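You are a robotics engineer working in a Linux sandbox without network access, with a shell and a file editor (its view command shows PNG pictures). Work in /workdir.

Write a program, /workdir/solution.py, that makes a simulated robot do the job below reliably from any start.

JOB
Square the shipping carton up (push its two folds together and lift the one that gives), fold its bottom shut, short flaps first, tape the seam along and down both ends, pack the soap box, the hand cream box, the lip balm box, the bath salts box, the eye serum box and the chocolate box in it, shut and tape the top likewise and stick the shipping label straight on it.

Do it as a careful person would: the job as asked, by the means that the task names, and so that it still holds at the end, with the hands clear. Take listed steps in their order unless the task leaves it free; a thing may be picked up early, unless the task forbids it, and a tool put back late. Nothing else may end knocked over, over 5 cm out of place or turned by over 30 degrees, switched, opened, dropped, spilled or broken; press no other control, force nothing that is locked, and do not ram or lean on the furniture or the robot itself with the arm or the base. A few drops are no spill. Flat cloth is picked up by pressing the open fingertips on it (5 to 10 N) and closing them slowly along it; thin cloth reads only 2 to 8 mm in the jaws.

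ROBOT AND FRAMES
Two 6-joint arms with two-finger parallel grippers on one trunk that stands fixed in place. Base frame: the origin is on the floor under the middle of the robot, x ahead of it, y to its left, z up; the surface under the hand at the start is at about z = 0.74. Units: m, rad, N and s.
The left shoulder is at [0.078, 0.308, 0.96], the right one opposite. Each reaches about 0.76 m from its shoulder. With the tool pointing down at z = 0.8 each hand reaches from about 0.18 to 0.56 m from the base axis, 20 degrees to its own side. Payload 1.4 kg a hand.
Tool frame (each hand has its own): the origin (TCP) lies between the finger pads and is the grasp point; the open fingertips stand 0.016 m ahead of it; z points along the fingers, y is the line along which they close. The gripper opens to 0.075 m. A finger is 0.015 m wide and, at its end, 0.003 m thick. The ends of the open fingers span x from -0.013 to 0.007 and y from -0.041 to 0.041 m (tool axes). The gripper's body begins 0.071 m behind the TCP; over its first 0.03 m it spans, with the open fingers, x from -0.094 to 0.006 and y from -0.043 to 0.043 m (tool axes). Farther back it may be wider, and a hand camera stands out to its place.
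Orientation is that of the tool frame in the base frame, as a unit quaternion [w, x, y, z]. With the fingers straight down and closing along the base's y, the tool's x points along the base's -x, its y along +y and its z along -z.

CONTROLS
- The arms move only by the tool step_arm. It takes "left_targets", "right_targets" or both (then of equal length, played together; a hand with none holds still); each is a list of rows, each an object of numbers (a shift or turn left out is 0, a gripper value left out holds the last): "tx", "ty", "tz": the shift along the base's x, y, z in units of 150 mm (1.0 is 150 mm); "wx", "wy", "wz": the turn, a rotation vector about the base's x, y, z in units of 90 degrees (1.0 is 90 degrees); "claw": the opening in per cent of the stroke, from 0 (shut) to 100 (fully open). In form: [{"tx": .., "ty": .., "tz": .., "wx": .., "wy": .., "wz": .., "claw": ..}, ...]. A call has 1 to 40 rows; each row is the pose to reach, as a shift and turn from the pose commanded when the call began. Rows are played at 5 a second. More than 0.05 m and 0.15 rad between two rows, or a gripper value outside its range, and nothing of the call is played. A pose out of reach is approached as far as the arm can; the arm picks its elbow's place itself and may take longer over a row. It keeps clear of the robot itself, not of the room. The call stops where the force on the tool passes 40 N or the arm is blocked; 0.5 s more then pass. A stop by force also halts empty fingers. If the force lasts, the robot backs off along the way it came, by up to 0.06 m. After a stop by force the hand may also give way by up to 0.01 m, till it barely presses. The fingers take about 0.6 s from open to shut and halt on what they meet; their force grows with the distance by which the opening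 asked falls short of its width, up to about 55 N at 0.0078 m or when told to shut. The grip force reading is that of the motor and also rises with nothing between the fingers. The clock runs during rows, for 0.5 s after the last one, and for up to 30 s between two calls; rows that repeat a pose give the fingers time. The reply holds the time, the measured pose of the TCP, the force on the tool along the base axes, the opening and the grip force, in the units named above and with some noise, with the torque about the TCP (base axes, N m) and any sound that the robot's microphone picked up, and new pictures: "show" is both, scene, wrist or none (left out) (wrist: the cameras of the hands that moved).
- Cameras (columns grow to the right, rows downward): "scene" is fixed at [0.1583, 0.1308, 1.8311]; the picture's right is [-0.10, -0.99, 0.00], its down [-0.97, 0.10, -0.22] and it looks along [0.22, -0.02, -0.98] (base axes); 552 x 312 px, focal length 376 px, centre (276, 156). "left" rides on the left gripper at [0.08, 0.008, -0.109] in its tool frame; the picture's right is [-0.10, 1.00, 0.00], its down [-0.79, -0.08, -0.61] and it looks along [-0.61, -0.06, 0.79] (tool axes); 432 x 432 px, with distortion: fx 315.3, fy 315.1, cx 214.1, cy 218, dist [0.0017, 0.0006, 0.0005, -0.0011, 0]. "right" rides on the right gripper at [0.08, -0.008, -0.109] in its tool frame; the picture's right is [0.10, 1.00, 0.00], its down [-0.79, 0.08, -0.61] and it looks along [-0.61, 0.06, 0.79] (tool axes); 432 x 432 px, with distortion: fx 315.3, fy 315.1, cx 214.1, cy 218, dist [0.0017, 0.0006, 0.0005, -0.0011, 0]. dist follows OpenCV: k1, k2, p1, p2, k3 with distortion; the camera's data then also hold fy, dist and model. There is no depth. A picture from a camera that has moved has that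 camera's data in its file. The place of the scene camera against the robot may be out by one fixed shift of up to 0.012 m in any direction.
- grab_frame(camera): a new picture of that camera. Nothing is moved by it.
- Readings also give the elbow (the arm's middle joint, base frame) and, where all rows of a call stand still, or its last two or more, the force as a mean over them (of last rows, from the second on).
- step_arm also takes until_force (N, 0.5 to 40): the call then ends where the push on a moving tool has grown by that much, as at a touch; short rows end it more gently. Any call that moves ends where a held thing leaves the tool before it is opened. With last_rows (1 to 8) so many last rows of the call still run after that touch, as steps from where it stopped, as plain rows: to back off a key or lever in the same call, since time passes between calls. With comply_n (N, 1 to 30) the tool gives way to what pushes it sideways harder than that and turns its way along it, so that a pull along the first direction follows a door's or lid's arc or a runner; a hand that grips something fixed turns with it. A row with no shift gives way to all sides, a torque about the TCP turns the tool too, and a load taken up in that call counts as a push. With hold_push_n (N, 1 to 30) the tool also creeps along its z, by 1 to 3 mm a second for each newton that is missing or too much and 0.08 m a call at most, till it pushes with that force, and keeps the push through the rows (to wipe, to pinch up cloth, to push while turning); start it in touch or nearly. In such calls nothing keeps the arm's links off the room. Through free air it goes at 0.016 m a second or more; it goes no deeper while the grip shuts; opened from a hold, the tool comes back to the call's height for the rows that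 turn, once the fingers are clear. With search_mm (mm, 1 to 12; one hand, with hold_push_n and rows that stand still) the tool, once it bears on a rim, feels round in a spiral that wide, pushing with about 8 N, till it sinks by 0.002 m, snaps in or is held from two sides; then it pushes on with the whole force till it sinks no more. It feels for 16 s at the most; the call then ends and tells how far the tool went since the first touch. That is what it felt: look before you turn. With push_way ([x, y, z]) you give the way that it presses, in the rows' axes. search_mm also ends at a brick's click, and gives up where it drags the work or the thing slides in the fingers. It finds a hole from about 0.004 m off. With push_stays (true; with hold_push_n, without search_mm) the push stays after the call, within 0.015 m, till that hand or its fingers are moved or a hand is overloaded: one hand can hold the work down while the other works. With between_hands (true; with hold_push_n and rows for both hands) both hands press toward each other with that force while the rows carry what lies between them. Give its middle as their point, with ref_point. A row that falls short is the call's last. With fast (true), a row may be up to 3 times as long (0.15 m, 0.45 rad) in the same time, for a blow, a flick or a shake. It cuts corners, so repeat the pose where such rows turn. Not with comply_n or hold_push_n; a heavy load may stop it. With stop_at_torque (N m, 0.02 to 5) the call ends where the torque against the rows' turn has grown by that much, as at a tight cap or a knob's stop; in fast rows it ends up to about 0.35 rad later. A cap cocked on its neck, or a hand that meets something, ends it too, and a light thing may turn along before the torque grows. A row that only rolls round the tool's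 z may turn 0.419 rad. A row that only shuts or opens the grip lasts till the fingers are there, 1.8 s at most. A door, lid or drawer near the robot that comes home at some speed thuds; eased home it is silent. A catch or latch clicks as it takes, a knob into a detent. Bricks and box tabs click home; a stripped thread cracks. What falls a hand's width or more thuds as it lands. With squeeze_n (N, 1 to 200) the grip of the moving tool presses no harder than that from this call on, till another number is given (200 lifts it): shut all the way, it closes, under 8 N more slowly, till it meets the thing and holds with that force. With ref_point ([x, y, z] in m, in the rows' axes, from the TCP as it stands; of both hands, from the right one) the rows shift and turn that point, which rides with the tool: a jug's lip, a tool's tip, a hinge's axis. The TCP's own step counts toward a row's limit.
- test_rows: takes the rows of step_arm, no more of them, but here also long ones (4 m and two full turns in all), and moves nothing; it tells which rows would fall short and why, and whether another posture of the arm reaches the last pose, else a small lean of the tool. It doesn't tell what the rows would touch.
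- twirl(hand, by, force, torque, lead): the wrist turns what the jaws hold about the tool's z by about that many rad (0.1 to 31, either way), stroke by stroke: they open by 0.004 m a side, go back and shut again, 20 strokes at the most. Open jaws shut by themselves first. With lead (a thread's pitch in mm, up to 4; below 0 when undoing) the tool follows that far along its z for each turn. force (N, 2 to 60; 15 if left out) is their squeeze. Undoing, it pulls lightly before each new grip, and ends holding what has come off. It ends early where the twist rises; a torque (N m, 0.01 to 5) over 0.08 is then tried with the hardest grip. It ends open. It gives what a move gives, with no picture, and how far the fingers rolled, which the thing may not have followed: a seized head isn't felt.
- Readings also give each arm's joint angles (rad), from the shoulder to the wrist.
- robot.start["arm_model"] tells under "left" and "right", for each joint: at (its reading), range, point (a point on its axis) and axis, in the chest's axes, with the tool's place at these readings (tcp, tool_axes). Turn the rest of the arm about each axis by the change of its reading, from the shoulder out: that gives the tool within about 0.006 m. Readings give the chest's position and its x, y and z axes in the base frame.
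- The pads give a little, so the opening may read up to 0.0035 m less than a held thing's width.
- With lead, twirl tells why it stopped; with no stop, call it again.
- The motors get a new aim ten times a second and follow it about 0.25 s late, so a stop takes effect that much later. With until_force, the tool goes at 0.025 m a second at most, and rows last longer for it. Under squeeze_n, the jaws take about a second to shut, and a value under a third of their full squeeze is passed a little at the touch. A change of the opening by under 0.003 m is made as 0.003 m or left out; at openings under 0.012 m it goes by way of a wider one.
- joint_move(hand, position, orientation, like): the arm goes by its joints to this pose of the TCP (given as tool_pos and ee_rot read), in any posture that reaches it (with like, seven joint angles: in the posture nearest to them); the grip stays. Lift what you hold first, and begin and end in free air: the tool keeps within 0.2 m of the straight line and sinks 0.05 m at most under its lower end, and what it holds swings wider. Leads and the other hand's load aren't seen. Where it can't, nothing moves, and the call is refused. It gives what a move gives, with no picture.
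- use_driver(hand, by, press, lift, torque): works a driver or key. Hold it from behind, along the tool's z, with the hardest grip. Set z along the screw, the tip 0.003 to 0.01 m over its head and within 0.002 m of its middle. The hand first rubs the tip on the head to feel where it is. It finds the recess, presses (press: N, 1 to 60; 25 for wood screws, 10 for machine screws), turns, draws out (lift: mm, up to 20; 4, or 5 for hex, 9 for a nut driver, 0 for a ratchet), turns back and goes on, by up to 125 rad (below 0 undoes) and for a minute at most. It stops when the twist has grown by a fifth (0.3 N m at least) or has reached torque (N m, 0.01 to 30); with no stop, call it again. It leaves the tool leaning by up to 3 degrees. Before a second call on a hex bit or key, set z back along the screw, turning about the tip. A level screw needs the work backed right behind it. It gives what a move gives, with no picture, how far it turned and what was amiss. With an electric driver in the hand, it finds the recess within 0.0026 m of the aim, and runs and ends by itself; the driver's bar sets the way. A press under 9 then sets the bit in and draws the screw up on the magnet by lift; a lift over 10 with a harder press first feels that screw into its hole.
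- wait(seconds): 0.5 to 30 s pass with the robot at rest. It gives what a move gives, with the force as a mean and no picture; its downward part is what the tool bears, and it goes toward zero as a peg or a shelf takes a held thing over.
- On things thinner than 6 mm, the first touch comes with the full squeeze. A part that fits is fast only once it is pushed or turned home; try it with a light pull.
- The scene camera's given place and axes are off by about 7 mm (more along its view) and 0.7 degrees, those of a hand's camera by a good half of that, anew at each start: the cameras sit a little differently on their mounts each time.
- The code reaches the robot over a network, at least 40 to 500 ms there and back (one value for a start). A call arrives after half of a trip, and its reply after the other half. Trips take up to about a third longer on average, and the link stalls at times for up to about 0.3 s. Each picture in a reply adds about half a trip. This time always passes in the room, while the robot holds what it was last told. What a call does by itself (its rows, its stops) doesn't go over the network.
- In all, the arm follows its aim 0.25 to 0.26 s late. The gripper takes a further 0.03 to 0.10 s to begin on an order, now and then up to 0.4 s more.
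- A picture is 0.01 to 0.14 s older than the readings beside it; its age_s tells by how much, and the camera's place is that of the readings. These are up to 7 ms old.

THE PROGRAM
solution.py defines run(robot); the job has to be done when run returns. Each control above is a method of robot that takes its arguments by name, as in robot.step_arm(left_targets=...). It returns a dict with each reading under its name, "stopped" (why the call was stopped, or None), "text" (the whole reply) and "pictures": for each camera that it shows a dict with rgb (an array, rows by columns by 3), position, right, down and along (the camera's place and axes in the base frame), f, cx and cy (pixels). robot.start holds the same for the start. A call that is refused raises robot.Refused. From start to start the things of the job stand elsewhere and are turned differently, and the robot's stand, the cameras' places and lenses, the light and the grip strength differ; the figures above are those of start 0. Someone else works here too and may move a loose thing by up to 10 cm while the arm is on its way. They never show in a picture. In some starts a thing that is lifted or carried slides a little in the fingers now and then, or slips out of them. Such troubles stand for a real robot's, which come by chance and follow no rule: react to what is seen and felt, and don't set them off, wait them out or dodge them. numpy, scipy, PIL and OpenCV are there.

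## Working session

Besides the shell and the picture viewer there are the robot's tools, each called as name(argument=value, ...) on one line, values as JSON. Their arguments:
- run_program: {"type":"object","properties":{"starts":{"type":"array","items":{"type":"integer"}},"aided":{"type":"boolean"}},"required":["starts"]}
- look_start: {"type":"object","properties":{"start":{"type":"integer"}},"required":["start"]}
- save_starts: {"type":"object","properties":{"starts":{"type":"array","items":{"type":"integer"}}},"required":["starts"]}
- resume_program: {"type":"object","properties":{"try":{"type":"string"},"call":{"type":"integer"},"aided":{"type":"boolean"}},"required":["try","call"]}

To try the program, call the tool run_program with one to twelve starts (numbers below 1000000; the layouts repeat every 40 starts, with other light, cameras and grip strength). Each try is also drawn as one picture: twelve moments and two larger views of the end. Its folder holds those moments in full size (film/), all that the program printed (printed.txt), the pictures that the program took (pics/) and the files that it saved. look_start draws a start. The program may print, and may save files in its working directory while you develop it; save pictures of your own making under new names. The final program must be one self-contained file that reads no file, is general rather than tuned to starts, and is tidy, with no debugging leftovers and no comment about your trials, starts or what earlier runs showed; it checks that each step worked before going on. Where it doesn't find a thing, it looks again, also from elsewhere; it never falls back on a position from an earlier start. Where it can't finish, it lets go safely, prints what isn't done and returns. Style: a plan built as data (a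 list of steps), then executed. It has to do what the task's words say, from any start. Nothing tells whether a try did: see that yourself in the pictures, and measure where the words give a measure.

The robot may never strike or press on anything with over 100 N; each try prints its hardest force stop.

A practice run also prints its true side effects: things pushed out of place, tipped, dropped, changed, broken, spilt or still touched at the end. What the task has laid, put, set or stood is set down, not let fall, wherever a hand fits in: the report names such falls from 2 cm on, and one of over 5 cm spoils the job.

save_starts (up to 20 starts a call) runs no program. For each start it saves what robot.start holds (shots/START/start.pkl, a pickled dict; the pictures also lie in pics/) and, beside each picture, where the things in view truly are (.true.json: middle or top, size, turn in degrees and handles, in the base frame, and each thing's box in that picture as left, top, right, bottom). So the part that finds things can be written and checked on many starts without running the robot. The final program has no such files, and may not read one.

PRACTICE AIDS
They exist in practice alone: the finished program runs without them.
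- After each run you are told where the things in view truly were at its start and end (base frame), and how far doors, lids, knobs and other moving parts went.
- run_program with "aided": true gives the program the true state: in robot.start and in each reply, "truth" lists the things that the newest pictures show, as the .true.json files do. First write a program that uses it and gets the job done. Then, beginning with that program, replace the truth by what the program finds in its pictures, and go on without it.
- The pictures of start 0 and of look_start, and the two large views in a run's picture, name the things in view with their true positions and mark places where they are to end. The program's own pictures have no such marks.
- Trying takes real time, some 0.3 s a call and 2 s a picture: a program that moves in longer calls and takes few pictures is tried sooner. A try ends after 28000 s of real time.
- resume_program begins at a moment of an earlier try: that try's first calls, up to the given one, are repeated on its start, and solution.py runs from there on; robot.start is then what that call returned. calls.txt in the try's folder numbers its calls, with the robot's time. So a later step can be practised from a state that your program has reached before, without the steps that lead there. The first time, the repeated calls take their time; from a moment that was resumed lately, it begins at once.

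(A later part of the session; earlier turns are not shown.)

```bash
cd /workdir; cat src/f_fold.py src/g_tape.py
```

```text
# ---------------------------------------------------------------- making up the carton

FOLD = 0.185


def slant(hand, yaw, pitch, lean, roll=0):
    """Fingers pointing down, but ahead by pitch and towards the other hand by lean."""
    return Rz(yaw) @ Ry(-pitch) @ Rx(-SIDE[hand] * lean) @ Rz(SIDE[hand] * roll) @ DOWN


def both(pose, **extra):
    """A stage in which each hand has the aim pose(hand, side)."""
    return {hand: pose(hand, SIDE[hand]) for hand in HANDS} | extra


def shut(stage):
    return {hand: stage[hand]._replace(claw=0) for hand in HANDS if hand in stage}


def make_room(job, grip):
    """Nudge aside what lies so near a fold that a slanted finger would land on it."""
    flat, stages = job.flat, [{}, {"step": 0.008}, {"step": 0.006}, {}, {"step": 0.03}]
    things = {"left": [job.boxes[box.name].carry(box_solid(box)) for box in BOXES],
              "right": [job.gun.carry(GUN_ROLL), job.gun.carry(GUN_HANDLE)]}
    for hand, room in (("left", 0.054), ("right", 0.04)):
        side, R = SIDE[hand], slant(hand, flat.yaw, 18, -12)
        lane = [flat(grip + x, side * (FOLD + y)) for x in (-0.018, 0, 0.015, 0.03) for y in np.arange(0, room, 0.004)]
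        if min(gap(lane, thing) for thing in things[hand]) < 0:
            for stage, (y, z) in zip(stages, ((-0.008, 0.78), (-0.008, 0.757), (room, 0.755), (0.01, 0.757), (0.01, 0.83))):
                stage[hand] = aim(flat(grip, side * (FOLD + y), z), R)
    if stages[0]:
        job.rig.swing(**{hand: target.shifted(0.07 * UP) for hand, target in shut(stages[0]).items()})
        job.rig.move(*stages, step=0.02)


def folding_spot(job):
    return job.spot._replace(y=max(job.spot.y, job.gun.y + 0.215))


def square_up(job):
    """Push the folds together, lift the one that gives, open the sleeve past square and lay it on its long wall."""
    if job.carton:
        look_for_flat(job)
    rig, flat, goal = job.rig, job.flat, Place(0.425, folding_spot(job).y, 0)
    grip = np.clip(0.31 - min(flat(0, FOLD)[0], flat(0, -FOLD)[0]), -0.015, 0.025)
    job.carton = Carton(goal, 0, (0, 0, 0, 0), True)
    make_room(job, grip)
    start = {"left": slant("left", flat.yaw, 15, 35), "right": slant("right", flat.yaw, 20, 6)}

    def beside(z, **extra):
        return both(lambda hand, side: aim(flat(grip, side * (FOLD + 0.013), z), start[hand]), **extra)

    rig.swing(**shut(beside(0.85)))
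    rig.move(beside(0.76, step=0.025), beside(0.73, step=0.005))
    floor = {hand: rig.point(hand)[2] for hand in HANDS}
    if max(floor.values()) > TABLE + 0.01:
        raise Trouble("a finger did not get down to the table")

    def push(force, lift, down, out=0, **extra):
        left = flat(grip, FOLD + 0.002 + out, floor["left"] + lift)
        right = flat(grip, -FOLD - 0.002 - out, floor["right"] + 0.001)
        way = unit(right - left)
        return {"left": aim(left, start["left"], force * way - down * UP),
                "right": aim(right, start["right"], -force * way - UP), **extra}

    def opened(front, end, force, step=0.015, out=0, up=0):
        """The front wall and the right end wall rise by these angles from the corner that stays on the table."""
        share = ramp(max(front + end, 2 * end), 35, 150)
        corner = Place(*flat(grip, -0.035)[:2], flat.yaw).towards(Place(*goal(grip, -0.112)[:2], 0), share)
        left = corner(0, 0.2215 * cosd(front) + out, floor["left"] + 0.2215 * sind(front) + up)
        right = corner(0, -0.151 * cosd(end) - out, floor["right"] + 0.149 * sind(end) + up / 3)
        way = force * unit(right - left)
        return {"left": aim(left, slant("left", corner.yaw, 15 - 5 * share, 35 + 10 * share), way),
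                "right": aim(right, slant("right", corner.yaw, 20 - 10 * share, 6 + 39 * share), -way), "step": step}

    rig.move(push(0, 0.003, 0, 0.011), push(3, 0.002, 0), push(3, 0, 5, hold=2))
    rig.move(push(21, 0, 3, hold=2), push(21, 0.022, 0, step=0.006, hold=2), opened(11, 4, 21, 0.008),
             opened(11, 12, 15, 0.008), opened(10, 25, 11, 0.008), opened(15, 42, 7))
    rig.move(opened(27, 58, 5), opened(38, 78, 5), opened(42, 93, 6), opened(42, 93, 8))
    rig.wait(10)
    rig.move(opened(42, 93, 5), opened(30, 90, 3), opened(18, 87, 1), opened(7, 86, 0, out=0.006),
             opened(7, 86, 0, out=0.03), opened(7, 86, 0, 0.03, out=0.05, up=0.22))


def is_square(job):
    look_at_carton(job)
    return abs(job.carton.skew) < 20


def flap_pinch(job, place, hand, side, roll, lean, rise=90, bend=None):
    """A pinch on the far or the near long flap, with the carton's open end risen so far from the level."""
    half, skew = (HINGE_BOTTOM_UP + FLAP - TABLE) / 2, job.carton.skew
    body = place.axes @ Ry(rise - 90)
    flap = Ry(-side * job.carton.flaps[side < 0:][2] if bend is None else bend)
    middle = place(z=TABLE + half * sind(rise) + (HALF_WIDTH + CARD_THICKNESS) * cosd(rise))
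    hinge = side * (HALF_WIDTH + 0.002) * Rz(skew)[:, 0] + (job.hinge - TABLE - half) * UP
    return aim(middle + body @ (hinge + flap @ V(0, 0, 0.056)), body @ flap @ slant(hand, 0, 0, lean, roll), ref=ZERO)


def backed(target, by, claw=None):
    return target.shifted(-by * target.R[:, 2])._replace(claw=claw)


def carry_by_flap(job, ways, path):
    """Take the pinch that suits the arms best, and follow path(way) with it."""
    rig = job.rig
    way = max(ways, key=lambda way: min(rig.arms[way[0]].margin(backed(target, 0.02)) for target in path(way)))
    hand, (first, *further) = way[0], path(way)
    rig.swing(**{other: rig.home(other) for other in HANDS} | {hand: backed(first, 0.065, STROKE)})
    rig.go(hand, first, step=0.02)
    rig.move({hand: further[0]._replace(claw=0), "hold": 4})
    if rig.opening(hand) < 0.0008:
        raise Trouble("the flap is not between the fingers")
    rig.go(hand, *further[1:], step=0.015)
    rig.grip(hand, 0.04)
    rig.go(hand, backed(further[-1], 0.07), step=0.02)


def stand_up(job):
    """Pinch the upper bottom flap of the lying sleeve, and tip the sleeve up by it."""
    place, goal = job.carton.place, folding_spot(job)

    def path(way):
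        bent = flap_pinch(job, place, *way, 0, 30)
        return [bent.shifted(-0.016 * UP), bent] + [
            flap_pinch(job, place.towards(goal, ramp(rise, 25, 90)), *way, rise, 5).shifted(lift * UP)
            for rise, lift in ((25, 0.02), (40, 0.035), (60, 0.035), (75, 0.03), (90, 0.025), (90, 0.01), (90, 0.001))]

    if job.carton.lying:
        carry_by_flap(job, itertools.product(HANDS, [1], [-90], (25, 35)), path)
        job.carton = job.carton._replace(place=goal, lying=False)
    else:
        haul(job, goal)


def is_at(job, goal):
    return job.carton.place.distance(goal) < 0.015 and abs(job.carton.place.yaw - goal.yaw) < 5


def haul(job, goal):
    """Slide the standing carton to the goal by one of its upright long flaps."""
    def path(way):
        return [flap_pinch(job, place.towards(goal, share), *way).shifted(lift * UP)
                for share, lift in ((0, 0), (0, 0), (0.1, 0.003), (0.5, 0.003), (0.9, 0.003), (1, 0))]

    place = job.carton.place
    if not is_at(job, goal):
        carry_by_flap(job, itertools.product(HANDS, (1, -1), (-90, 90), (5, 25)), path)
        job.carton = job.carton._replace(place=goal)


def ready_to_fold(job):
    look_at_carton(job)
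    return not job.carton.lying and is_at(job, folding_spot(job))


def fold_short_flaps(job):
    """Fold both short flaps in well past level and hold them there, so that they stay about level."""
    rig, place = job.rig, job.carton.place

    def pressed(angle, force, out=0, up=0, **extra):
        def pose(hand, side):
            rise, face = V(0, -side * sind(angle), cosd(angle)), V(0, side * cosd(angle), sind(angle))
            point = place(*(V(0, side * HALF_LENGTH, job.hinge + up) + 0.052 * rise + (0.008 + out) * face))
            R = slant(hand, place.yaw, 25 - 0.08 * max(angle, 0), np.interp(angle, (0, 90, 135), (45, 35, 27)))
            return aim(point, R, -force * place.axes @ (face if angle > 0 else V(0, side, 0)))
        return both(pose, **extra)

    if min(job.carton.flaps[:2]) < -15:
        outside = both(lambda hand, side: pressed(-80, 0, 0.015)[hand].shifted(0.03 * side * place.axes[:, 1]))
        rig.swing(**shut(both(lambda hand, side: outside[hand].shifted(0.09 * UP))))
        rig.move(outside | {"step": 0.02}, pressed(-80, 0, 0.015), pressed(-70, 8, hold=2), pressed(-50, 8), pressed(-25, 6))
    else:
        rig.swing(**shut(pressed(0, 0, 0.07, 0.03)))
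        rig.move(pressed(0, 0, 0.02, step=0.03), pressed(0, 0))
    rig.move(*(pressed(angle, 6) for angle in (0, 30, 60, 90, 115, 135)))
    rig.wait(12)
    depth = job.hinge - max(rig.point(hand)[2] for hand in HANDS)
    rig.move(*(pressed(angle, 0) for angle in (110, 80, 50, 20)), pressed(0, 0, 0.05, 0.05), step=0.02)
    look_at_carton(job, (85, 85) + job.carton.flaps[2:])
    if depth < 0.03:
        raise Trouble("a short flap did not go far enough down")


def fold_long_flaps(job):
    """Crease the near flap and then the far one; each time the other hand keeps the carton from sliding.

    On its way down a long flap catches on the short flaps' edges, and slides over them under a steady push.
    """
    rig, place, hinge = job.rig, job.carton.place, job.hinge

    def flap(hand, angle, force, out, up, aside):
        side = SIDE[hand]
        rise, face = V(-side * sind(angle), 0, cosd(angle)), V(side * cosd(angle), 0, sind(angle))
        point = V(side * HALF_WIDTH, side * aside, hinge + up) + (0.005 + out) * face
        if hand == "left":
            return aim(place(*point + 0.052 * rise), slant(hand, place.yaw, 14 + 60 * aside, 52, -25), -force * place.axes @ face)
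        lever, pitch, lean = (np.interp(angle, (0, 55, 90), values) for values in ((0.057, 0.053, 0.048), (45, 42, 33), (35, 32, 22)))
        return aim(place(*point + lever * rise), slant(hand, place.yaw, pitch, lean, 10), -force * place.axes @ face)

    def flaps(far, near, far_force=0, near_force=0, out=0, up=0, aside=0, **extra):
        return {"left": flap("left", far, far_force, out, up, aside), "right": flap("right", near, near_force, out, up, aside), **extra}

    def wall(across=0, out=0, up=0):
        return aim(place(-HALF_WIDTH - 0.008 - out, 0, hinge + up - 0.02), slant("right", place.yaw, 38, 32, 55),
                   place.axes @ V(across, 0, 0))

    def hooked(angle, force=0, out=0, **extra):
        """The flat of the left fingers lies across the far flap's edge, so that it cannot slip over it."""
        share, rise, face = ramp(angle, 40, 62), Ry(-angle) @ UP, Ry(-max(angle, 48)) @ V(1, 0, 0)
        point = place(*(V(HALF_WIDTH, -0.01, hinge) + mix(FLAP, 0.057, share) * rise + (0.005 + out) * face))
        R = slant("left", place.yaw, np.interp(angle, (30, 90), (35, 12)), 45, -90)
        return {"left": aim(point, R, -force * place.axes @ face, mix(V(-0.005, -0.01, -0.024), TIP, share)),
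                "right": wall(force * face[0]), **extra}

    def tip(hand):
        return place.axes.T @ (rig.point(hand) - place(z=hinge))

    def is_shut(hand):
        return SIDE[hand] * tip(hand)[0] > -0.003 and tip(hand)[2] < 0.014

    rig.swing(**shut(flaps(0, 0, out=0.025, up=0.05, aside=0.17)))
    rig.move(flaps(0, 0, out=0.03, up=0.012, aside=0.12, step=0.03), flaps(0, 0, out=0.03, up=0.012, step=0.025),
             flaps(0, 0, out=0.005), flaps(3, 3, 5, 5), flaps(15, 18, 7, 7), flaps(20, 30, 7.5, 7.5))
    near_shut = False
    for force in np.arange(8.5, 13, 0.4):
        rig.move(flaps(20, 42, 7.5, force, hold=4))
        if tip("left")[0] - tip("right")[0] < 0.101:
            rig.move(flaps(20, 55, 5.5, 10, hold=2), flaps(18, 70, 3.5, 10), flaps(15, 88, 0.5, 11))
            rig.wait(5)
            near_shut = is_shut("right")
            rig.move(flaps(12, 88), flaps(10, 60), step=0.015)
            break
    rig.move(flaps(0, 35, out=0.02))
    for more in (0, 2, 4):
        rig.move(hooked(0, 0, 0.02, right=wall(0, 0.02, 0.05)), {"right": wall(0, 0.015)}, hooked(0), step=0.015)
        rig.move(hooked(10, 7), hooked(28, 8), hooked(42, 8), hooked(52, 11 + more, hold=3), hooked(62, 11 + more, hold=2),
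                 hooked(75, 10), hooked(88, 12), may_stop=True)
        rig.wait(5)
        far_shut = is_shut("left")
        rig.move(hooked(88), hooked(65, right=wall(0, 0.015)), hooked(45, 0, 0.015, right=wall(0, 0.02, 0.03)))
        if far_shut or rig.adrift:
            break
    rig.move({"left": hooked(45, 0, 0.03)["left"].shifted(V(0, 0.12, 0.04)), "right": wall(0, 0.03, 0.1)}, step=0.03)
    look_at_carton(job, (85, 85, 50, 50))
    if not (near_shut and far_shut):
        raise Trouble("a long flap did not go down")


# ---------------------------------------------------------------- the tape gun

# The gun can be picked up where it lies only in the first grasp, and can tape only in the second.
FORWARD = Grasp(Ry(-10) @ DOWN, V(-0.072, -0.018, 0), GUN_LEVEL)
REVERSED = Grasp(Ry(-10) @ Rz(180) @ DOWN, V(-0.06, -0.018, 0), GUN_LEVEL)
GRIP_GIVE = 0.0008


def gun_axes(yaw, pitch):
    """The gun stands on edge and points along the seam, up by pitch."""
    return Rz(yaw) @ Rx(pitch) @ np.array([(0, 1, 0), (0, 0, -1), (-1, 0, 0)]).T


def gun_ready(job):
    return REVERSED.aim(V(0.46, job.carton.place.y - 0.27, 0.95), gun_axes(10, -85), ROLLER)


def holds_gun(rig):
    return 0.016 < rig.opening("right") < 0.028


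def parking_place(job):
    """Where the gun can lie so that both grasps reach it, clear of the label and the carton."""
    arm, walls = job.rig.arms["right"], block((-0.08, -0.115, 0), (0.08, 0.115, 0))
    rim = np.vstack([GUN_ROLL[:8], GUN_NOSE[::2], GUN_HANDLE[::2], [(-0.06, -0.06, 0), (-0.06, 0.024, 0)]])
    hand = np.vstack([rim, disc(-0.132, -0.018, 0.075, 0)])

    def merit(place):
        points = place.carry(rim)
        merits = [(points[:, 0].min() - 0.26) / 0.05, (0.6 - points[:, 0].max()) / 0.04,
                  arm.margin(REVERSED.lying(place)) / 0.2, arm.margin(FORWARD.lying(place)) / 0.3]
        if min(merits) > 0:
            merits += [gap(points, job.label.carry(FEEDER)) / 0.025, gap(place.carry(hand), job.spot.carry(walls)) / 0.04,
                       gap(place.carry(hand), job.carton.place.carry(walls)) / 0.025]
        return min(min(merits), 1) - place.distance(job.gun)

    best = Place(0.43, job.gun.y - 0.02, -50)
    for steps, counts in (((0.02, 0.02, 10), (5, 8, 4)), ((0.007, 0.007, 4), (2, 2, 2))):
        best = max((Place(*(best[:3] + V(*steps) * k)) for k in itertools.product(*(range(-n, n + 1) for n in counts))), key=merit)
    return best


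def look_at_gun(job):
    views, old = [], job.gun
    for back, aside, height in ((0.15, 0, 0.3), (0.2, -0.08, 0.36), (0.1, 0.05, 0.4)):
        target = old(-0.035, 0, GUN_LEVEL)
        views += look(job.rig, right=(target + V(-back, aside, height), target))
        fit = find_gun(views, (old.x - 0.25, old.x + 0.25, old.y - 0.25, min(old.y + 0.25, 0.1)))
        if found(fit, 50):
            job.gun = Place(*fit.x)
            return
    raise Trouble("the tape gun is not to be seen")


def pick_gun(job, grasp):
    rig = job.rig
    look_at_gun(job)
    target = grasp.lying(job.gun)
    rig.swing(right=backed(target, 0.13, 0.06))
    rig.move({"right": backed(target, 0.04), "step": 0.025}, {"right": target})
    rig.settle(right=target)
    rig.grip("right", 0)
    if not holds_gun(rig):
        rig.grip("right", 0.06)
        raise Trouble("the gun's handle is not between the fingers")
    job.grasp = grasp
    rig.go("right", *(grasp.lying(job.gun, up, GUN_WEIGHT) for up in (0.005, 0.04)))


def lay_gun(job, place):
    rig, grasp = job.rig, job.grasp
    rig.move({"right": grasp.lying(place, 0.03, GUN_WEIGHT), "step": 0.025},
             {"right": grasp.lying(place, 0.002, GUN_WEIGHT)}, {"right": grasp.lying(place)}, step=0.006)
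    rig.grip("right", 0.06)
    job.gun, job.grasp = place, None
    rig.go("right", backed(grasp.lying(place), 0.13), step=0.025)


def move_gun(job, place):
    """Carry the lying gun over to this place."""
    pick_gun(job, FORWARD)
    job.rig.go("right", *(FORWARD.lying(at, 0.1, GUN_WEIGHT) for at in (job.gun, place)), step=0.02)
    lay_gun(job, place)


def turn_gun(job):
    job.rig.swing(left=job.rig.home("left"))
    move_gun(job, parking_place(job))


def restore_gun(job):
    move_gun(job, job.gun_home)


def take_gun(job):
    pick_gun(job, REVERSED)
    job.rig.go("right", REVERSED.lying(job.gun, 0.26, GUN_WEIGHT), step=0.025)
    job.rig.swing(right=gun_ready(job))


def park_gun(job):
    job.rig.swing(right=gun_ready(job), left=job.rig.home("left"))
    job.rig.swing(right=REVERSED.lying(job.gun, 0.26, GUN_WEIGHT))
    lay_gun(job, job.gun)


def tape_end(job):
    """Lay a strip up the right end and along the seam, while the left fingers hold flaps and carton down."""
    rig, place, top = job.rig, job.carton.place, job.hinge + CARD_THICKNESS
    wall, aside = -HALF_LENGTH - CARD_THICKNESS - ROLLER_RADIUS, 0

    def roller(y, z, pitch, along=0, down=0, **extra):
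        point, force = place(aside, y + along * GRIP_GIVE, top + z), place.axes @ V(0, along, -down)
        return {"right": REVERSED.aim(point, gun_axes(place.yaw, pitch), ROLLER, force), **extra}

    def fingers(y, z, force=0, **extra):
        R = slant("left", place.yaw, 0, 35, -90)
        return {"left": aim(place(0, y, top + z), R, place.axes @ V(0, -force / 6, -force), claw=0.048), **extra}

    def heard(sound, *stages):
        rig.heard = ""
        rig.move(*stages)
        return sound in rig.heard

    rig.swing(**fingers(0.08, 0.075), **roller(wall - 0.05, 0.0, -55))
    rig.move(fingers(0.05, 0.05), fingers(0.05, 0.002, 12), fingers(0.05, 0.002, 24, step=0.02),
             roller(wall - 0.025, -0.058, -40, step=0.02))
    # Tape takes only near the seam's middle line: if none comes, make up for the arm's lag, then try to either side.
    for force, further in ((7, 0), (7.5, 0.009), (7.5, -0.018), (9, 0.009), (10, 0)):
        if heard("rip", roller(wall - 0.003, -0.056, -40), roller(wall, -0.055, -40, force),
                 roller(wall, -0.036, -40, force, step=0.008)):
            break
        lag = (place(aside) - rig.point("right", rig.aims["right"].ref)) @ place.axes[:, 0]
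        aside += lag if abs(lag) > 0.005 and not aside else further
        rig.move(roller(wall - 0.015, -0.04, -40), roller(wall - 0.015, -0.058, -40))
    else:
        raise Trouble("no tape came off the roll")
    rig.move(roller(wall, -0.008, -40, force, step=0.008), roller(wall, 0, -44, 1))
    aside /= 2
    rig.move(roller(wall, 0.024, -75), roller(-0.122, 0.033, -104), roller(-0.093, 0.028, -104, hold=1),
             roller(-0.09, 0.012, -104), roller(-0.088, 0.012, -104, 1, 8), roller(-0.045, 0.012, -102, 2, 8))
    if rig.point("right", rig.aims["right"].ref)[2] < top:
        rig.move(roller(wall - 0.03, -0.02, -90), step=0.03)
        raise Trouble("the roller did not get over the edge")
    rig.move(fingers(0.06, 0.002), fingers(0.12, 0.01, step=0.03), fingers(0.29, 0.06, step=0.03))
    if not heard("rip", roller(0.085, 0.012, -102, 2, 8, step=0.015), roller(0.1, 0.015, -95), roller(0.137, 0.014, -80, step=0.015)):
        raise Trouble("no tape was laid along the seam")
    cut = any(heard("snap", roller(0.139, z, pitch)) for z, pitch in ((-0.008, -75), (-0.018, -70), (-0.028, -65)))
    rig.move(roller(0.148, 0.06, -85), roller(-0.1, 0.08, -90), step=0.03)
    rig.swing(right=gun_ready(job))
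    if not cut:
        raise Trouble("the tape was not cut")
    job.carton = job.carton._replace(flaps=(90,) * 4)


def squeeze_and_slide(job, first, last, half):
    """Slide the carton from first to last between the left fingertip and the gun's butt, each half from its middle."""
    squeeze, friction = (6, 0) if job.hinge == HINGE_BOTTOM_UP else (10, 2)

    def pose(share, out=0, force=0, drag=0, up=0, **extra):
        place, ahead, z = first.towards(last, share), first.towards(last, share + 0.1), job.hinge - 0.025 + up
        left, right = (drag * unit(ahead(0, side * half) - place(0, side * half)) - side * force * place.axes[:, 1]
                       for side in (1, -1))
        R = slant("left", place.yaw * (0.6 if place.yaw > 0 else 0.3), 18, 48, 45)
        axes = Ry(-10 - 0.2 * place.yaw) @ Rz(0.25 * place.yaw - 90) @ Ry(-20)
        butt = place(0, -half - out - 0.006 * abs(sind(place.yaw)), z)
        return {"left": aim(place(0, half + out + 0.003, z), R, left, claw=0),
                "right": REVERSED.aim(butt, axes, BUTT, right), **extra}

    job.rig.swing(**pose(0, 0.055, up=0.07))
    job.rig.move(pose(0, 0.03, step=0.02), pose(0, step=0.012), pose(0, 0, squeeze),
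                 *(pose(k / 6, 0, squeeze, friction, step=0.015) for k in range(1, 7)),
                 pose(1), pose(1, 0.025), pose(1, 0.035, up=0.07), step=0.035)
    job.rig.swing(right=gun_ready(job))


def set_carton(job, turns):
    """Bring the carton to the spot, once it has made this many half turns in all; it is squeezed lengthwise and across by turns."""
    for count in range(7):
        place, due, onward = job.carton.place, job.turns < turns, job.spot._replace(yaw=48)
        x, y, yaw, _ = np.subtract(place, job.spot)
        if not due and -0.015 < x < 0.03 and abs(y) < 0.03 and -7 < yaw < 11:
            return
        if -58 - 2 * count < place.yaw < (32 if due else 60):
            goal = onward if due else job.spot
            squeeze_and_slide(job, place, goal, HALF_LENGTH + CARD_THICKNESS)
        else:
            goal = onward._replace(yaw=onward.yaw - 90)
            squeeze_and_slide(job, place._replace(yaw=wrap(place.yaw - 90, 180)), onward, HALF_WIDTH + CARD_THICKNESS)
        job.carton = job.carton._replace(place=goal)
        look_at_carton(job, hands=["left"])
        job.turns += due and place.yaw > 0 > job.carton.place.yaw
    raise Trouble("the carton does not come to the spot")
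```

```bash
cd /workdir; cat src/h_turn.py src/i_pack.py; cat src/z_dev.py
```

```text
# ---------------------------------------------------------------- turning the carton over

def turn_over(job):
    """Two quarter turns about the length: the open left fingers turn one end, the right fingertip is the pivot."""
    look_at_carton(job)
    rig, half = job.rig, HALF_LENGTH + CARD_THICKNESS

    def pose(place, z, turn, force=0, out=0, **extra):
        way = place.axes[:, 1]
        R = place.axes @ Ry(turn - 232) @ Rx(-128) @ Rz(90) @ DOWN
        return {"left": aim(place(0, half + out, z), R, -force * way, V(0.007, 0, 0.016), 0.05),
                "right": aim(place(0, -half - 0.002 - out, z), slant("right", place.yaw, 20, 45), force * way, claw=0), **extra}

    first, middle, last = job.carton.place, job.spot._replace(yaw=6), job.spot._replace(yaw=10)
    rig.swing(**pose(first, 0.92, 0, out=0.06))
    for start, end, heights in ((first, middle, (0.845, 0.895, 0.8185)), (middle, last, (0.8185, 0.872, 0.811))):
        low, high, down = heights
        rig.move(pose(start, low, 0, out=0.02, step=0.03), pose(start, low, 0), pose(start, low, 0, 8, hold=2),
                 pose(start, low + 0.02, 0, 8),
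                 *(pose(start.towards(end, share), z, 90 * share, 8, step=0.02) for share, z in
                   ((0.15, high - 0.01), (0.35, high), (0.55, high), (0.8, high - 0.02), (1, down + 0.015))),
                 pose(end, down - 0.004, 90, 8, step=0.005), pose(end, down - 0.002, 90), pose(end, down, 90, out=0.02))
    rig.move(pose(last, 0.93, 62, out=0.07), step=0.03)
    job.hinge, job.carton = HINGE_TOP_UP, Carton(last, 0, (0, 0, 0, 0))
    look_at_carton(job)


def spread_short_flaps(job):
    """Bend the short top flaps outwards, so that a hand fits into the carton."""
    rig, place = job.rig, job.carton.place

    def pressed(angle, force, out=0, up=0, **extra):
        def pose(hand, side):
            rise, face = V(0, side * sind(angle), cosd(angle)), V(0, -side * cosd(angle), sind(angle))
            point = place(*(V(0, side * HALF_LENGTH, job.hinge + up) + 0.052 * rise + (0.004 + out) * face))
            return aim(point, slant(hand, place.yaw, 15, np.interp(angle, (60, 115), (14, 22))), -force * place.axes @ face)
        return both(pose, **extra)

    rig.swing(**shut(pressed(0, 0, 0.025, 0.06)))
    rig.move(pressed(0, 0, 0.02, step=0.02), pressed(0, 0),
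             *(pressed(angle, force) for angle, force in ((10, 4), (30, 5), (60, 6), (90, 6), (115, 6))))
    rig.wait(8)
    rig.move(pressed(115, 0), pressed(90, 0), pressed(60, 0), pressed(40, 0, 0.005), pressed(30, 0, 0.01, 0.04), step=0.015)


def short_flaps_spread(job):
    look_at_carton(job, (-66, -66, 0, 0))
    return max(job.carton.flaps[:2]) < -45


# ---------------------------------------------------------------- packing

# Where each box goes: how far across and along the carton, and how high above its floor.  The ends take one layer only,
# since the short flaps dip in there.  The hand is nearly as long as the carton, hence the grasp's tilt and offset.
Berth = namedtuple("Berth", "across along level tilt offset crosswise", defaults=[False])
BERTHS = {"soap box": Berth(0.032, 0.047, 0, 0, -0.014), "hand cream box": Berth(0.038, -0.051, 0, 8, 0.026),
          "lip balm box": Berth(0.043, -0.002, 0.03, 4, 0), "bath salts box": Berth(-0.033, -0.045, 0, 8, 0.02),
          "eye serum box": Berth(-0.042, 0.05, 0, 0, -0.016), "chocolate box": Berth(-0.019, 0, 0.032, 0, 0.02, True)}
FLOOR = 2 * CARD_THICKNESS
HAND_OUTLINE = np.array([(x, side * y, z) for x, y, z in ((-0.094, 0.05, -0.08), (-0.045, 0.055, -0.1), (0.006, 0.05, -0.1),
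                                                          (0.06, 0.02, -0.12), (0.11, 0.02, -0.135)) for side in (1, -1)])
SPREAD_CARTON = block((-0.08, -0.178, 0), (0.08, 0.178, 0))


def box_grasp(tilt, offset):
    return Grasp(Ry(-tilt) @ DOWN, V(-offset, 0, 0.025), TABLE)


def packing_grasp(box):
    return box_grasp(*BERTHS[box.name][3:5])


def reaches(job, target):
    return job.rig.arms["left"].margin(target) > 0.03 and np.allclose(clear_of_shelf(target).R, target.R)


def grasp_for(job, box, place):
    """The grasp for packing if the arm reaches the box so, else the most upright one that it can take."""
    grasps = [packing_grasp(box)] + [box_grasp(tilt, np.clip(tilt / 60, -0.3, 0.25) * box.length)
                                     for tilt in sorted(range(-39, 49, 3), key=abs)]
    return next((grasp for grasp in grasps if all(reaches(job, grasp.lying(place, up)) for up in (0, 0.02))), grasps[-1])


def hand_room(job, grasp, place):
    """How far the hand that takes a box at this place is from the carton with its flaps spread."""
    target, carton = grasp.lying(place), job.carton.place if job.hinge == HINGE_TOP_UP else job.spot._replace(yaw=10)
    return gap(HAND_OUTLINE @ target.R.T + target.position, carton.carry(SPREAD_CARTON))


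def free_place(job, box, held):
    """Where the box can lie within easy reach: on the known part of the table, or else on a box that is packed later."""
    rest = [other for other in BOXES if other != box and other.name in job.boxes]
    solids = [job.boxes[other.name].carry(box_solid(other)) for other in rest]
    solids += [] if job.carton else [job.flat.carry(block((-0.124, -FOLD - 0.04, 0), (0.124, FOLD + 0.04, 0.01)))]
    rim = np.array([(x * (box.length / 2 + 0.005), y * (box.width / 2 + 0.02), 0) for x in (-1, -0.5, 0, 0.5, 1) for y in (-1, 0, 1)])
    wanted, (x0, x1, y1) = packing_grasp(box), job.bench

    def merit(place):
        if not reaches(job, held.lying(place)):
            return -9
        rooms = [hand_room(job, grasp, place) - 0.01 for grasp in (held, wanted)]
        rooms += [gap(place.carry(rim), solid) for solid in solids if not place.raised or solid[:, 2].max() > place.raised + 0.011]
        return (min(*rooms, 5 * min(rooms), 0.015) + 0.015 * reaches(job, wanted.lying(place, 0.04)) - 0.012 * bool(place.raised)
                - 0.02 * place.distance(Place(0.4, 0.38, 0)) - 0.00005 * abs(place.yaw))

    grid = itertools.product(np.arange(x0, x1, 0.015), np.arange(y1, 0.26, -0.015), (-20, 0, 20))
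    tops = [job.boxes[other.name]._replace(raised=other.height) for other in rest
            if BOXES.index(other) > BOXES.index(box) and not job.boxes[other.name].raised]
    return max([Place(*place) for place in grid] + tops, key=merit)


def look_at_box(job, box):
    """Find the box anew, and end with the open fingers over it."""
    rig = job.rig
    for _ in range(4):
        old = job.boxes[box.name]
        rig.swing(left=backed(grasp_for(job, box, old).lying(old, 0.03), 0.12, STROKE))
        fit, raised = find_box([rig.view("left")], box, around(old, 0.06), old.raised), old.raised
        for middle in (old(z=TABLE), V(0.35, 0.4, TABLE), V(0.55, 0.35, TABLE), V(0.42, 0.2, TABLE)):
            if not found(fit, 40, 0.7):
                fit, raised = find_box(look(rig, left=(middle + V(-0.14, 0.03, 0.38), middle)), box, BOX_REGION), 0
        if not found(fit, 40, 0.7):
            break
        job.boxes[box.name] = new = Place(*fit.x[:2], wrap(fit.x[2], 180), raised)
        if new.distance(old) < 0.01 and abs(new.yaw - old.yaw) < 10:
            return new
    raise Trouble(f"the {box.name} is not to be seen")


def holds_box(rig, box):
    return abs(rig.opening("left") + 0.0015 - box.width) < 0.005


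def pick_box(job, box):
    rig, place = job.rig, look_at_box(job, box)
    grasp = grasp_for(job, box, place)
    target, opening = grasp.lying(place), box.width + 0.02
    rig.move({"left": backed(target, 0.04, opening), "step": 0.02}, {"left": target}, step=0.008)
    rig.settle(left=target)
    rig.grip("left", 0, squeeze_n=25)
    if not holds_box(rig, box):
        rig.grip("left", opening)
        raise Trouble(f"the {box.name} is not between the fingers")
    rig.go("left", grasp.lying(place, 0.03))
    return grasp


def set_down(job, box, target, gape):
    rig, above = job.rig, target.shifted(0.012 * UP)
    if not holds_box(rig, box):
        raise Trouble(f"the {box.name} slipped out")
    rig.go("left", above)
    rig.settle(left=above)
    rig.go("left", rig.aims["left"].shifted(-0.016 * UP), step=0.005)
    rig.grip("left", box.width + gape, squeeze_n=200)


def put_aside(job, box, grasp):
    """Lay the box that is held at a free place."""
    place = free_place(job, box, grasp)
    height = 0.05 + max(other.raised for other in (place, *job.boxes.values()))
    job.rig.go("left", *(grasp.lying(at._replace(raised=height)) for at in (job.boxes[box.name], place)), step=0.025)
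    set_down(job, box, grasp.lying(place), 0.016)
    job.boxes[box.name] = place
    job.rig.go("left", backed(grasp.lying(place), 0.06), step=0.02)


def crowding(job):
    """The boxes that could not be picked up once the carton stands at its spot."""
    return [box for box in BOXES if hand_room(job, grasp_for(job, box, job.boxes[box.name]), job.boxes[box.name]) < 0.004]


def clear_spot(job):
    for box in crowding(job):
        put_aside(job, box, pick_box(job, box))


def berth_of(job, box):
    berth, carton = BERTHS[box.name], job.carton.place
    return Place(*carton(berth.across, berth.along)[:2], carton.yaw - 90 * (not berth.crosswise), FLOOR + berth.level)


def pack(job, box):
    """Take the box as its berth needs, by way of a free place if it lies out of reach for that, and set it in."""
    rig, berth = job.rig, BERTHS[box.name]
    grasp = pick_box(job, box)
    if not np.allclose(grasp.axes, packing_grasp(box).axes):
        put_aside(job, box, grasp)
        grasp = pick_box(job, box)
    rig.go("left", grasp.lying(job.boxes[box.name]._replace(raised=0.165)), step=0.025)
    watch_carton(job)
    carton, place = job.carton.place, berth_of(job, box)
    side, shaft = (0, berth.across) if berth.crosswise else (np.sign(berth.across), 0)

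    def over(along, up, across=shaft):
        return grasp.lying(Place(*carton(across, along)[:2], place.yaw, up))

    def leaning(up):
        """The fingers slant towards the wall, since they are thick at the root; the box lands on its inner edge."""
        edge = V(0, -side * box.width / 2, 0)
        return grasp.aim(place(*edge) + (TABLE + up) * UP, place.axes @ Rx(13 * side), edge, weight=0)

    rig.go("left", grasp.lying(Place(*carton(0, 0.2)[:2], mix(place.yaw, 0, 0.3), 0.17)), over(0.2 * berth.along, 0.16), step=0.025)
    rig.go("left", over(0.2 * berth.along, place.raised + 0.095), leaning(0.045), step=0.015)
    set_down(job, box, leaning(0), 0.007)
    del job.boxes[box.name]
    rig.move({"left": backed(leaning(0), 0.04)}, {"left": over(0.2 * berth.along, place.raised + 0.095), "step": 0.02},
             {"left": over(0.2 * berth.along, 0.17), "step": 0.025},
             {"left": over(0.6 * berth.along + 0.02, 0.19, -shaft)._replace(claw=STROKE), "step": 0.025})


def is_packed(job, box):
    place = berth_of(job, box)
    fit = find_box([job.rig.view("left")], box, around(place, 0.05), place.raised)
    return found(fit, 30, 0.5) and place.distance(Place(*fit.x)) < 0.015


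# ================================================================ dev harness
import pickle as _pk, io as _io, zlib as _zl, base64 as _b64, traceback as _tb
np.set_printoptions(suppress=True, linewidth=200)
def T(*a):
    with open("trace.txt", "a") as f: print(*a, file=f)
class _P(_pk.Pickler):
    def persistent_id(s, o):
        if isinstance(o, type) and globals().get(o.__name__) is o: return o.__name__
        if isinstance(o, Spy): return "SPY"
class _U(_pk.Unpickler):
    def persistent_load(s, n): return globals()[n]
def truth_line(tr, only=None):
    out = []; fl = []
    for t in tr or []:
        n = t["name"]
        if n.startswith("shipping carton") and "now" in t: w = n.split()[2:4]; fl.append(w[0][0].upper() + w[1][0] + f"{t['now']:g}")
        elif n == "shipping carton": out.append(f"C{t['centre']} y{t['yaw']:g} t{t['tilt']}")
        elif n == "shipping carton inside": out.append(f"in{t['top']}")
        elif only and any(k in n for k in only) and "centre" in t: out.append(f"{n.split()[-1 if 'box' not in n else 0]}{t['centre']} y{t.get('yaw')} t{t.get('tilt')}")
    return " ".join(out + sorted(fl))
class Spy:
    def __init__(s, robot): s.r = robot; s.start = robot.start; s.Refused = robot.Refused; s.n = 0; s.t = robot.start.get("t", 0); s.truth = None
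    def __getattr__(s, name):
        def call(**k):
            try: rep = getattr(s.r, name)(**k)
            except s.Refused as e: T("REFUSED", str(e)[:200]); raise
            s.n += 1; s.t = rep.get("t", s.t); s.truth = rep.get("truth")
            extra = [l[:140] for l in rep["text"].split("\n") if not l.startswith(("t:", "left_", "right_", "left joints", "right joints", "chest", "truth", "stops so far", "picture"))]
            if name == "grab_frame": T(f"[{s.n}] {k['camera']} t={s.t:.0f}", truth_line(s.truth, DEV.get("show")))
            elif extra: T(f"[{s.n}] NOTE", extra)
            with open("log.pkl", "ab") as f: _pk.dump(dict(n=s.n, call=name, **{a: v for a, v in rep.items() if a != "pictures"}), f)
            return rep
        return call
_play, _move, _locate, _fit_arms = Rig.play, Rig.move, locate, fit_arms
def play(s, paths, **o):
    r = _play(s, paths, **o); line = f"[{s.robot.n}] t={s.robot.t:.0f}"
    for h, path in paths.items():
        a = path[-1]; p, R = s.pose(h); give = max(np.degrees(np.linalg.norm(rotation_vector(s.arms[h].pose(s.arms[h].solve(t)[0])[1] @ t.R.T))) for t in path)
        line += f" | {h[0]} {(p + R @ a.ref).round(3)} e{((p + R @ a.ref - a.point) * 1000).round(0)} r{np.degrees(np.linalg.norm(rotation_vector(R @ a.R.T))):.0f} F{V(*s.reading[h + '_contact_force']).round(0)} op{s.opening(h) * 1000:.0f}" + (f" GIVE{give:.0f}" if give > 2 else "")
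    T(line.replace(". ", " ").replace(".]", "]"), r or "")
    return r
def move(s, *stages, **o):
    if not DEV.get("watching") or not DEV.get("since", 0) <= s.robot.n < DEV.get("until", 9999): return _move(s, *stages, **o)
    k = DEV.get("split", 99)
    for i in range(0, len(stages), k):
        r = _move(s, *stages[i:i + k], **o); s.robot.grab_frame(camera="scene")
        if r: return r
def locate(*a, **k):
    f = _locate(*a, **k); T("    fit", None if f.x is None else f.x.round(3), f"share {f.share:.2f} n {f.count}"); return f
def fit_arms(*a):
    f = _fit_arms(*a); T("    arms", f.x[:3].round(3), f"share {f.share:.2f} n {f.count}", np.degrees(f.x[3:9]).round(1), np.degrees(f.x[21:27]).round(1)); return f
Rig.play, Rig.move = play, move
_print = print
def print(*a, file=None):
    if file: return _print(*a, file=file)
    _print(*a); T("PRINT", *a)
def run(robot):
    global SPY
    SPY = Spy(robot); first = 0; key = next(iter(DEV["states"]), None)
    if key in DEV.get("states", {}):
        loaded = [_U(_io.BytesIO(_zl.decompress(_b64.b64decode(b)))).load() for b in DEV["states"].values()]
        first, SPY.n, job = min(loaded, key=lambda e: sum(np.abs(np.subtract(e[2].rig.reading[k], robot.start[k])).sum() for k in ("left_joint angles", "right_joint angles") if k in robot.start))
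        for k, v in Job(SPY).__dict__.items(): job.__dict__.setdefault(k, v)
        for k, v in Rig(SPY).__dict__.items(): job.rig.__dict__.setdefault(k, v)
    else: job = Job(SPY)
    job.hinge = min((HINGE_BOTTOM_UP, HINGE_TOP_UP), key=lambda h: abs(h - job.hinge))
    first += DEV.get("shift", 0)
    if "before" in DEV: DEV["before"](job)
    for k in range(first, min(DEV.get("stop", 99), len(PLAN))):
        T(f"==== {k} {PLAN[k].name}"); DEV["watching"] = k in DEV.get("watch", ())
        try: bad = attempt(job, PLAN[k])
        except Exception: T(_tb.format_exc()); print(_tb.format_exc()[-150:]); return
        if bad: print("FAILED", k, PLAN[k].name); break
        job.rig.reading.pop("pictures", None); b = _io.BytesIO(); _P(b).dump((k + 1, SPY.n, job))
        with open(f"state_{k + 1}.txt", "w") as f: f.write(f"{SPY.n} {round(SPY.t, 2)} " + _b64.b64encode(_zl.compress(b.getvalue())).decode())
    else: print("ok", SPY.n, round(SPY.t))
    if "after" in DEV: DEV["after"](job)
```

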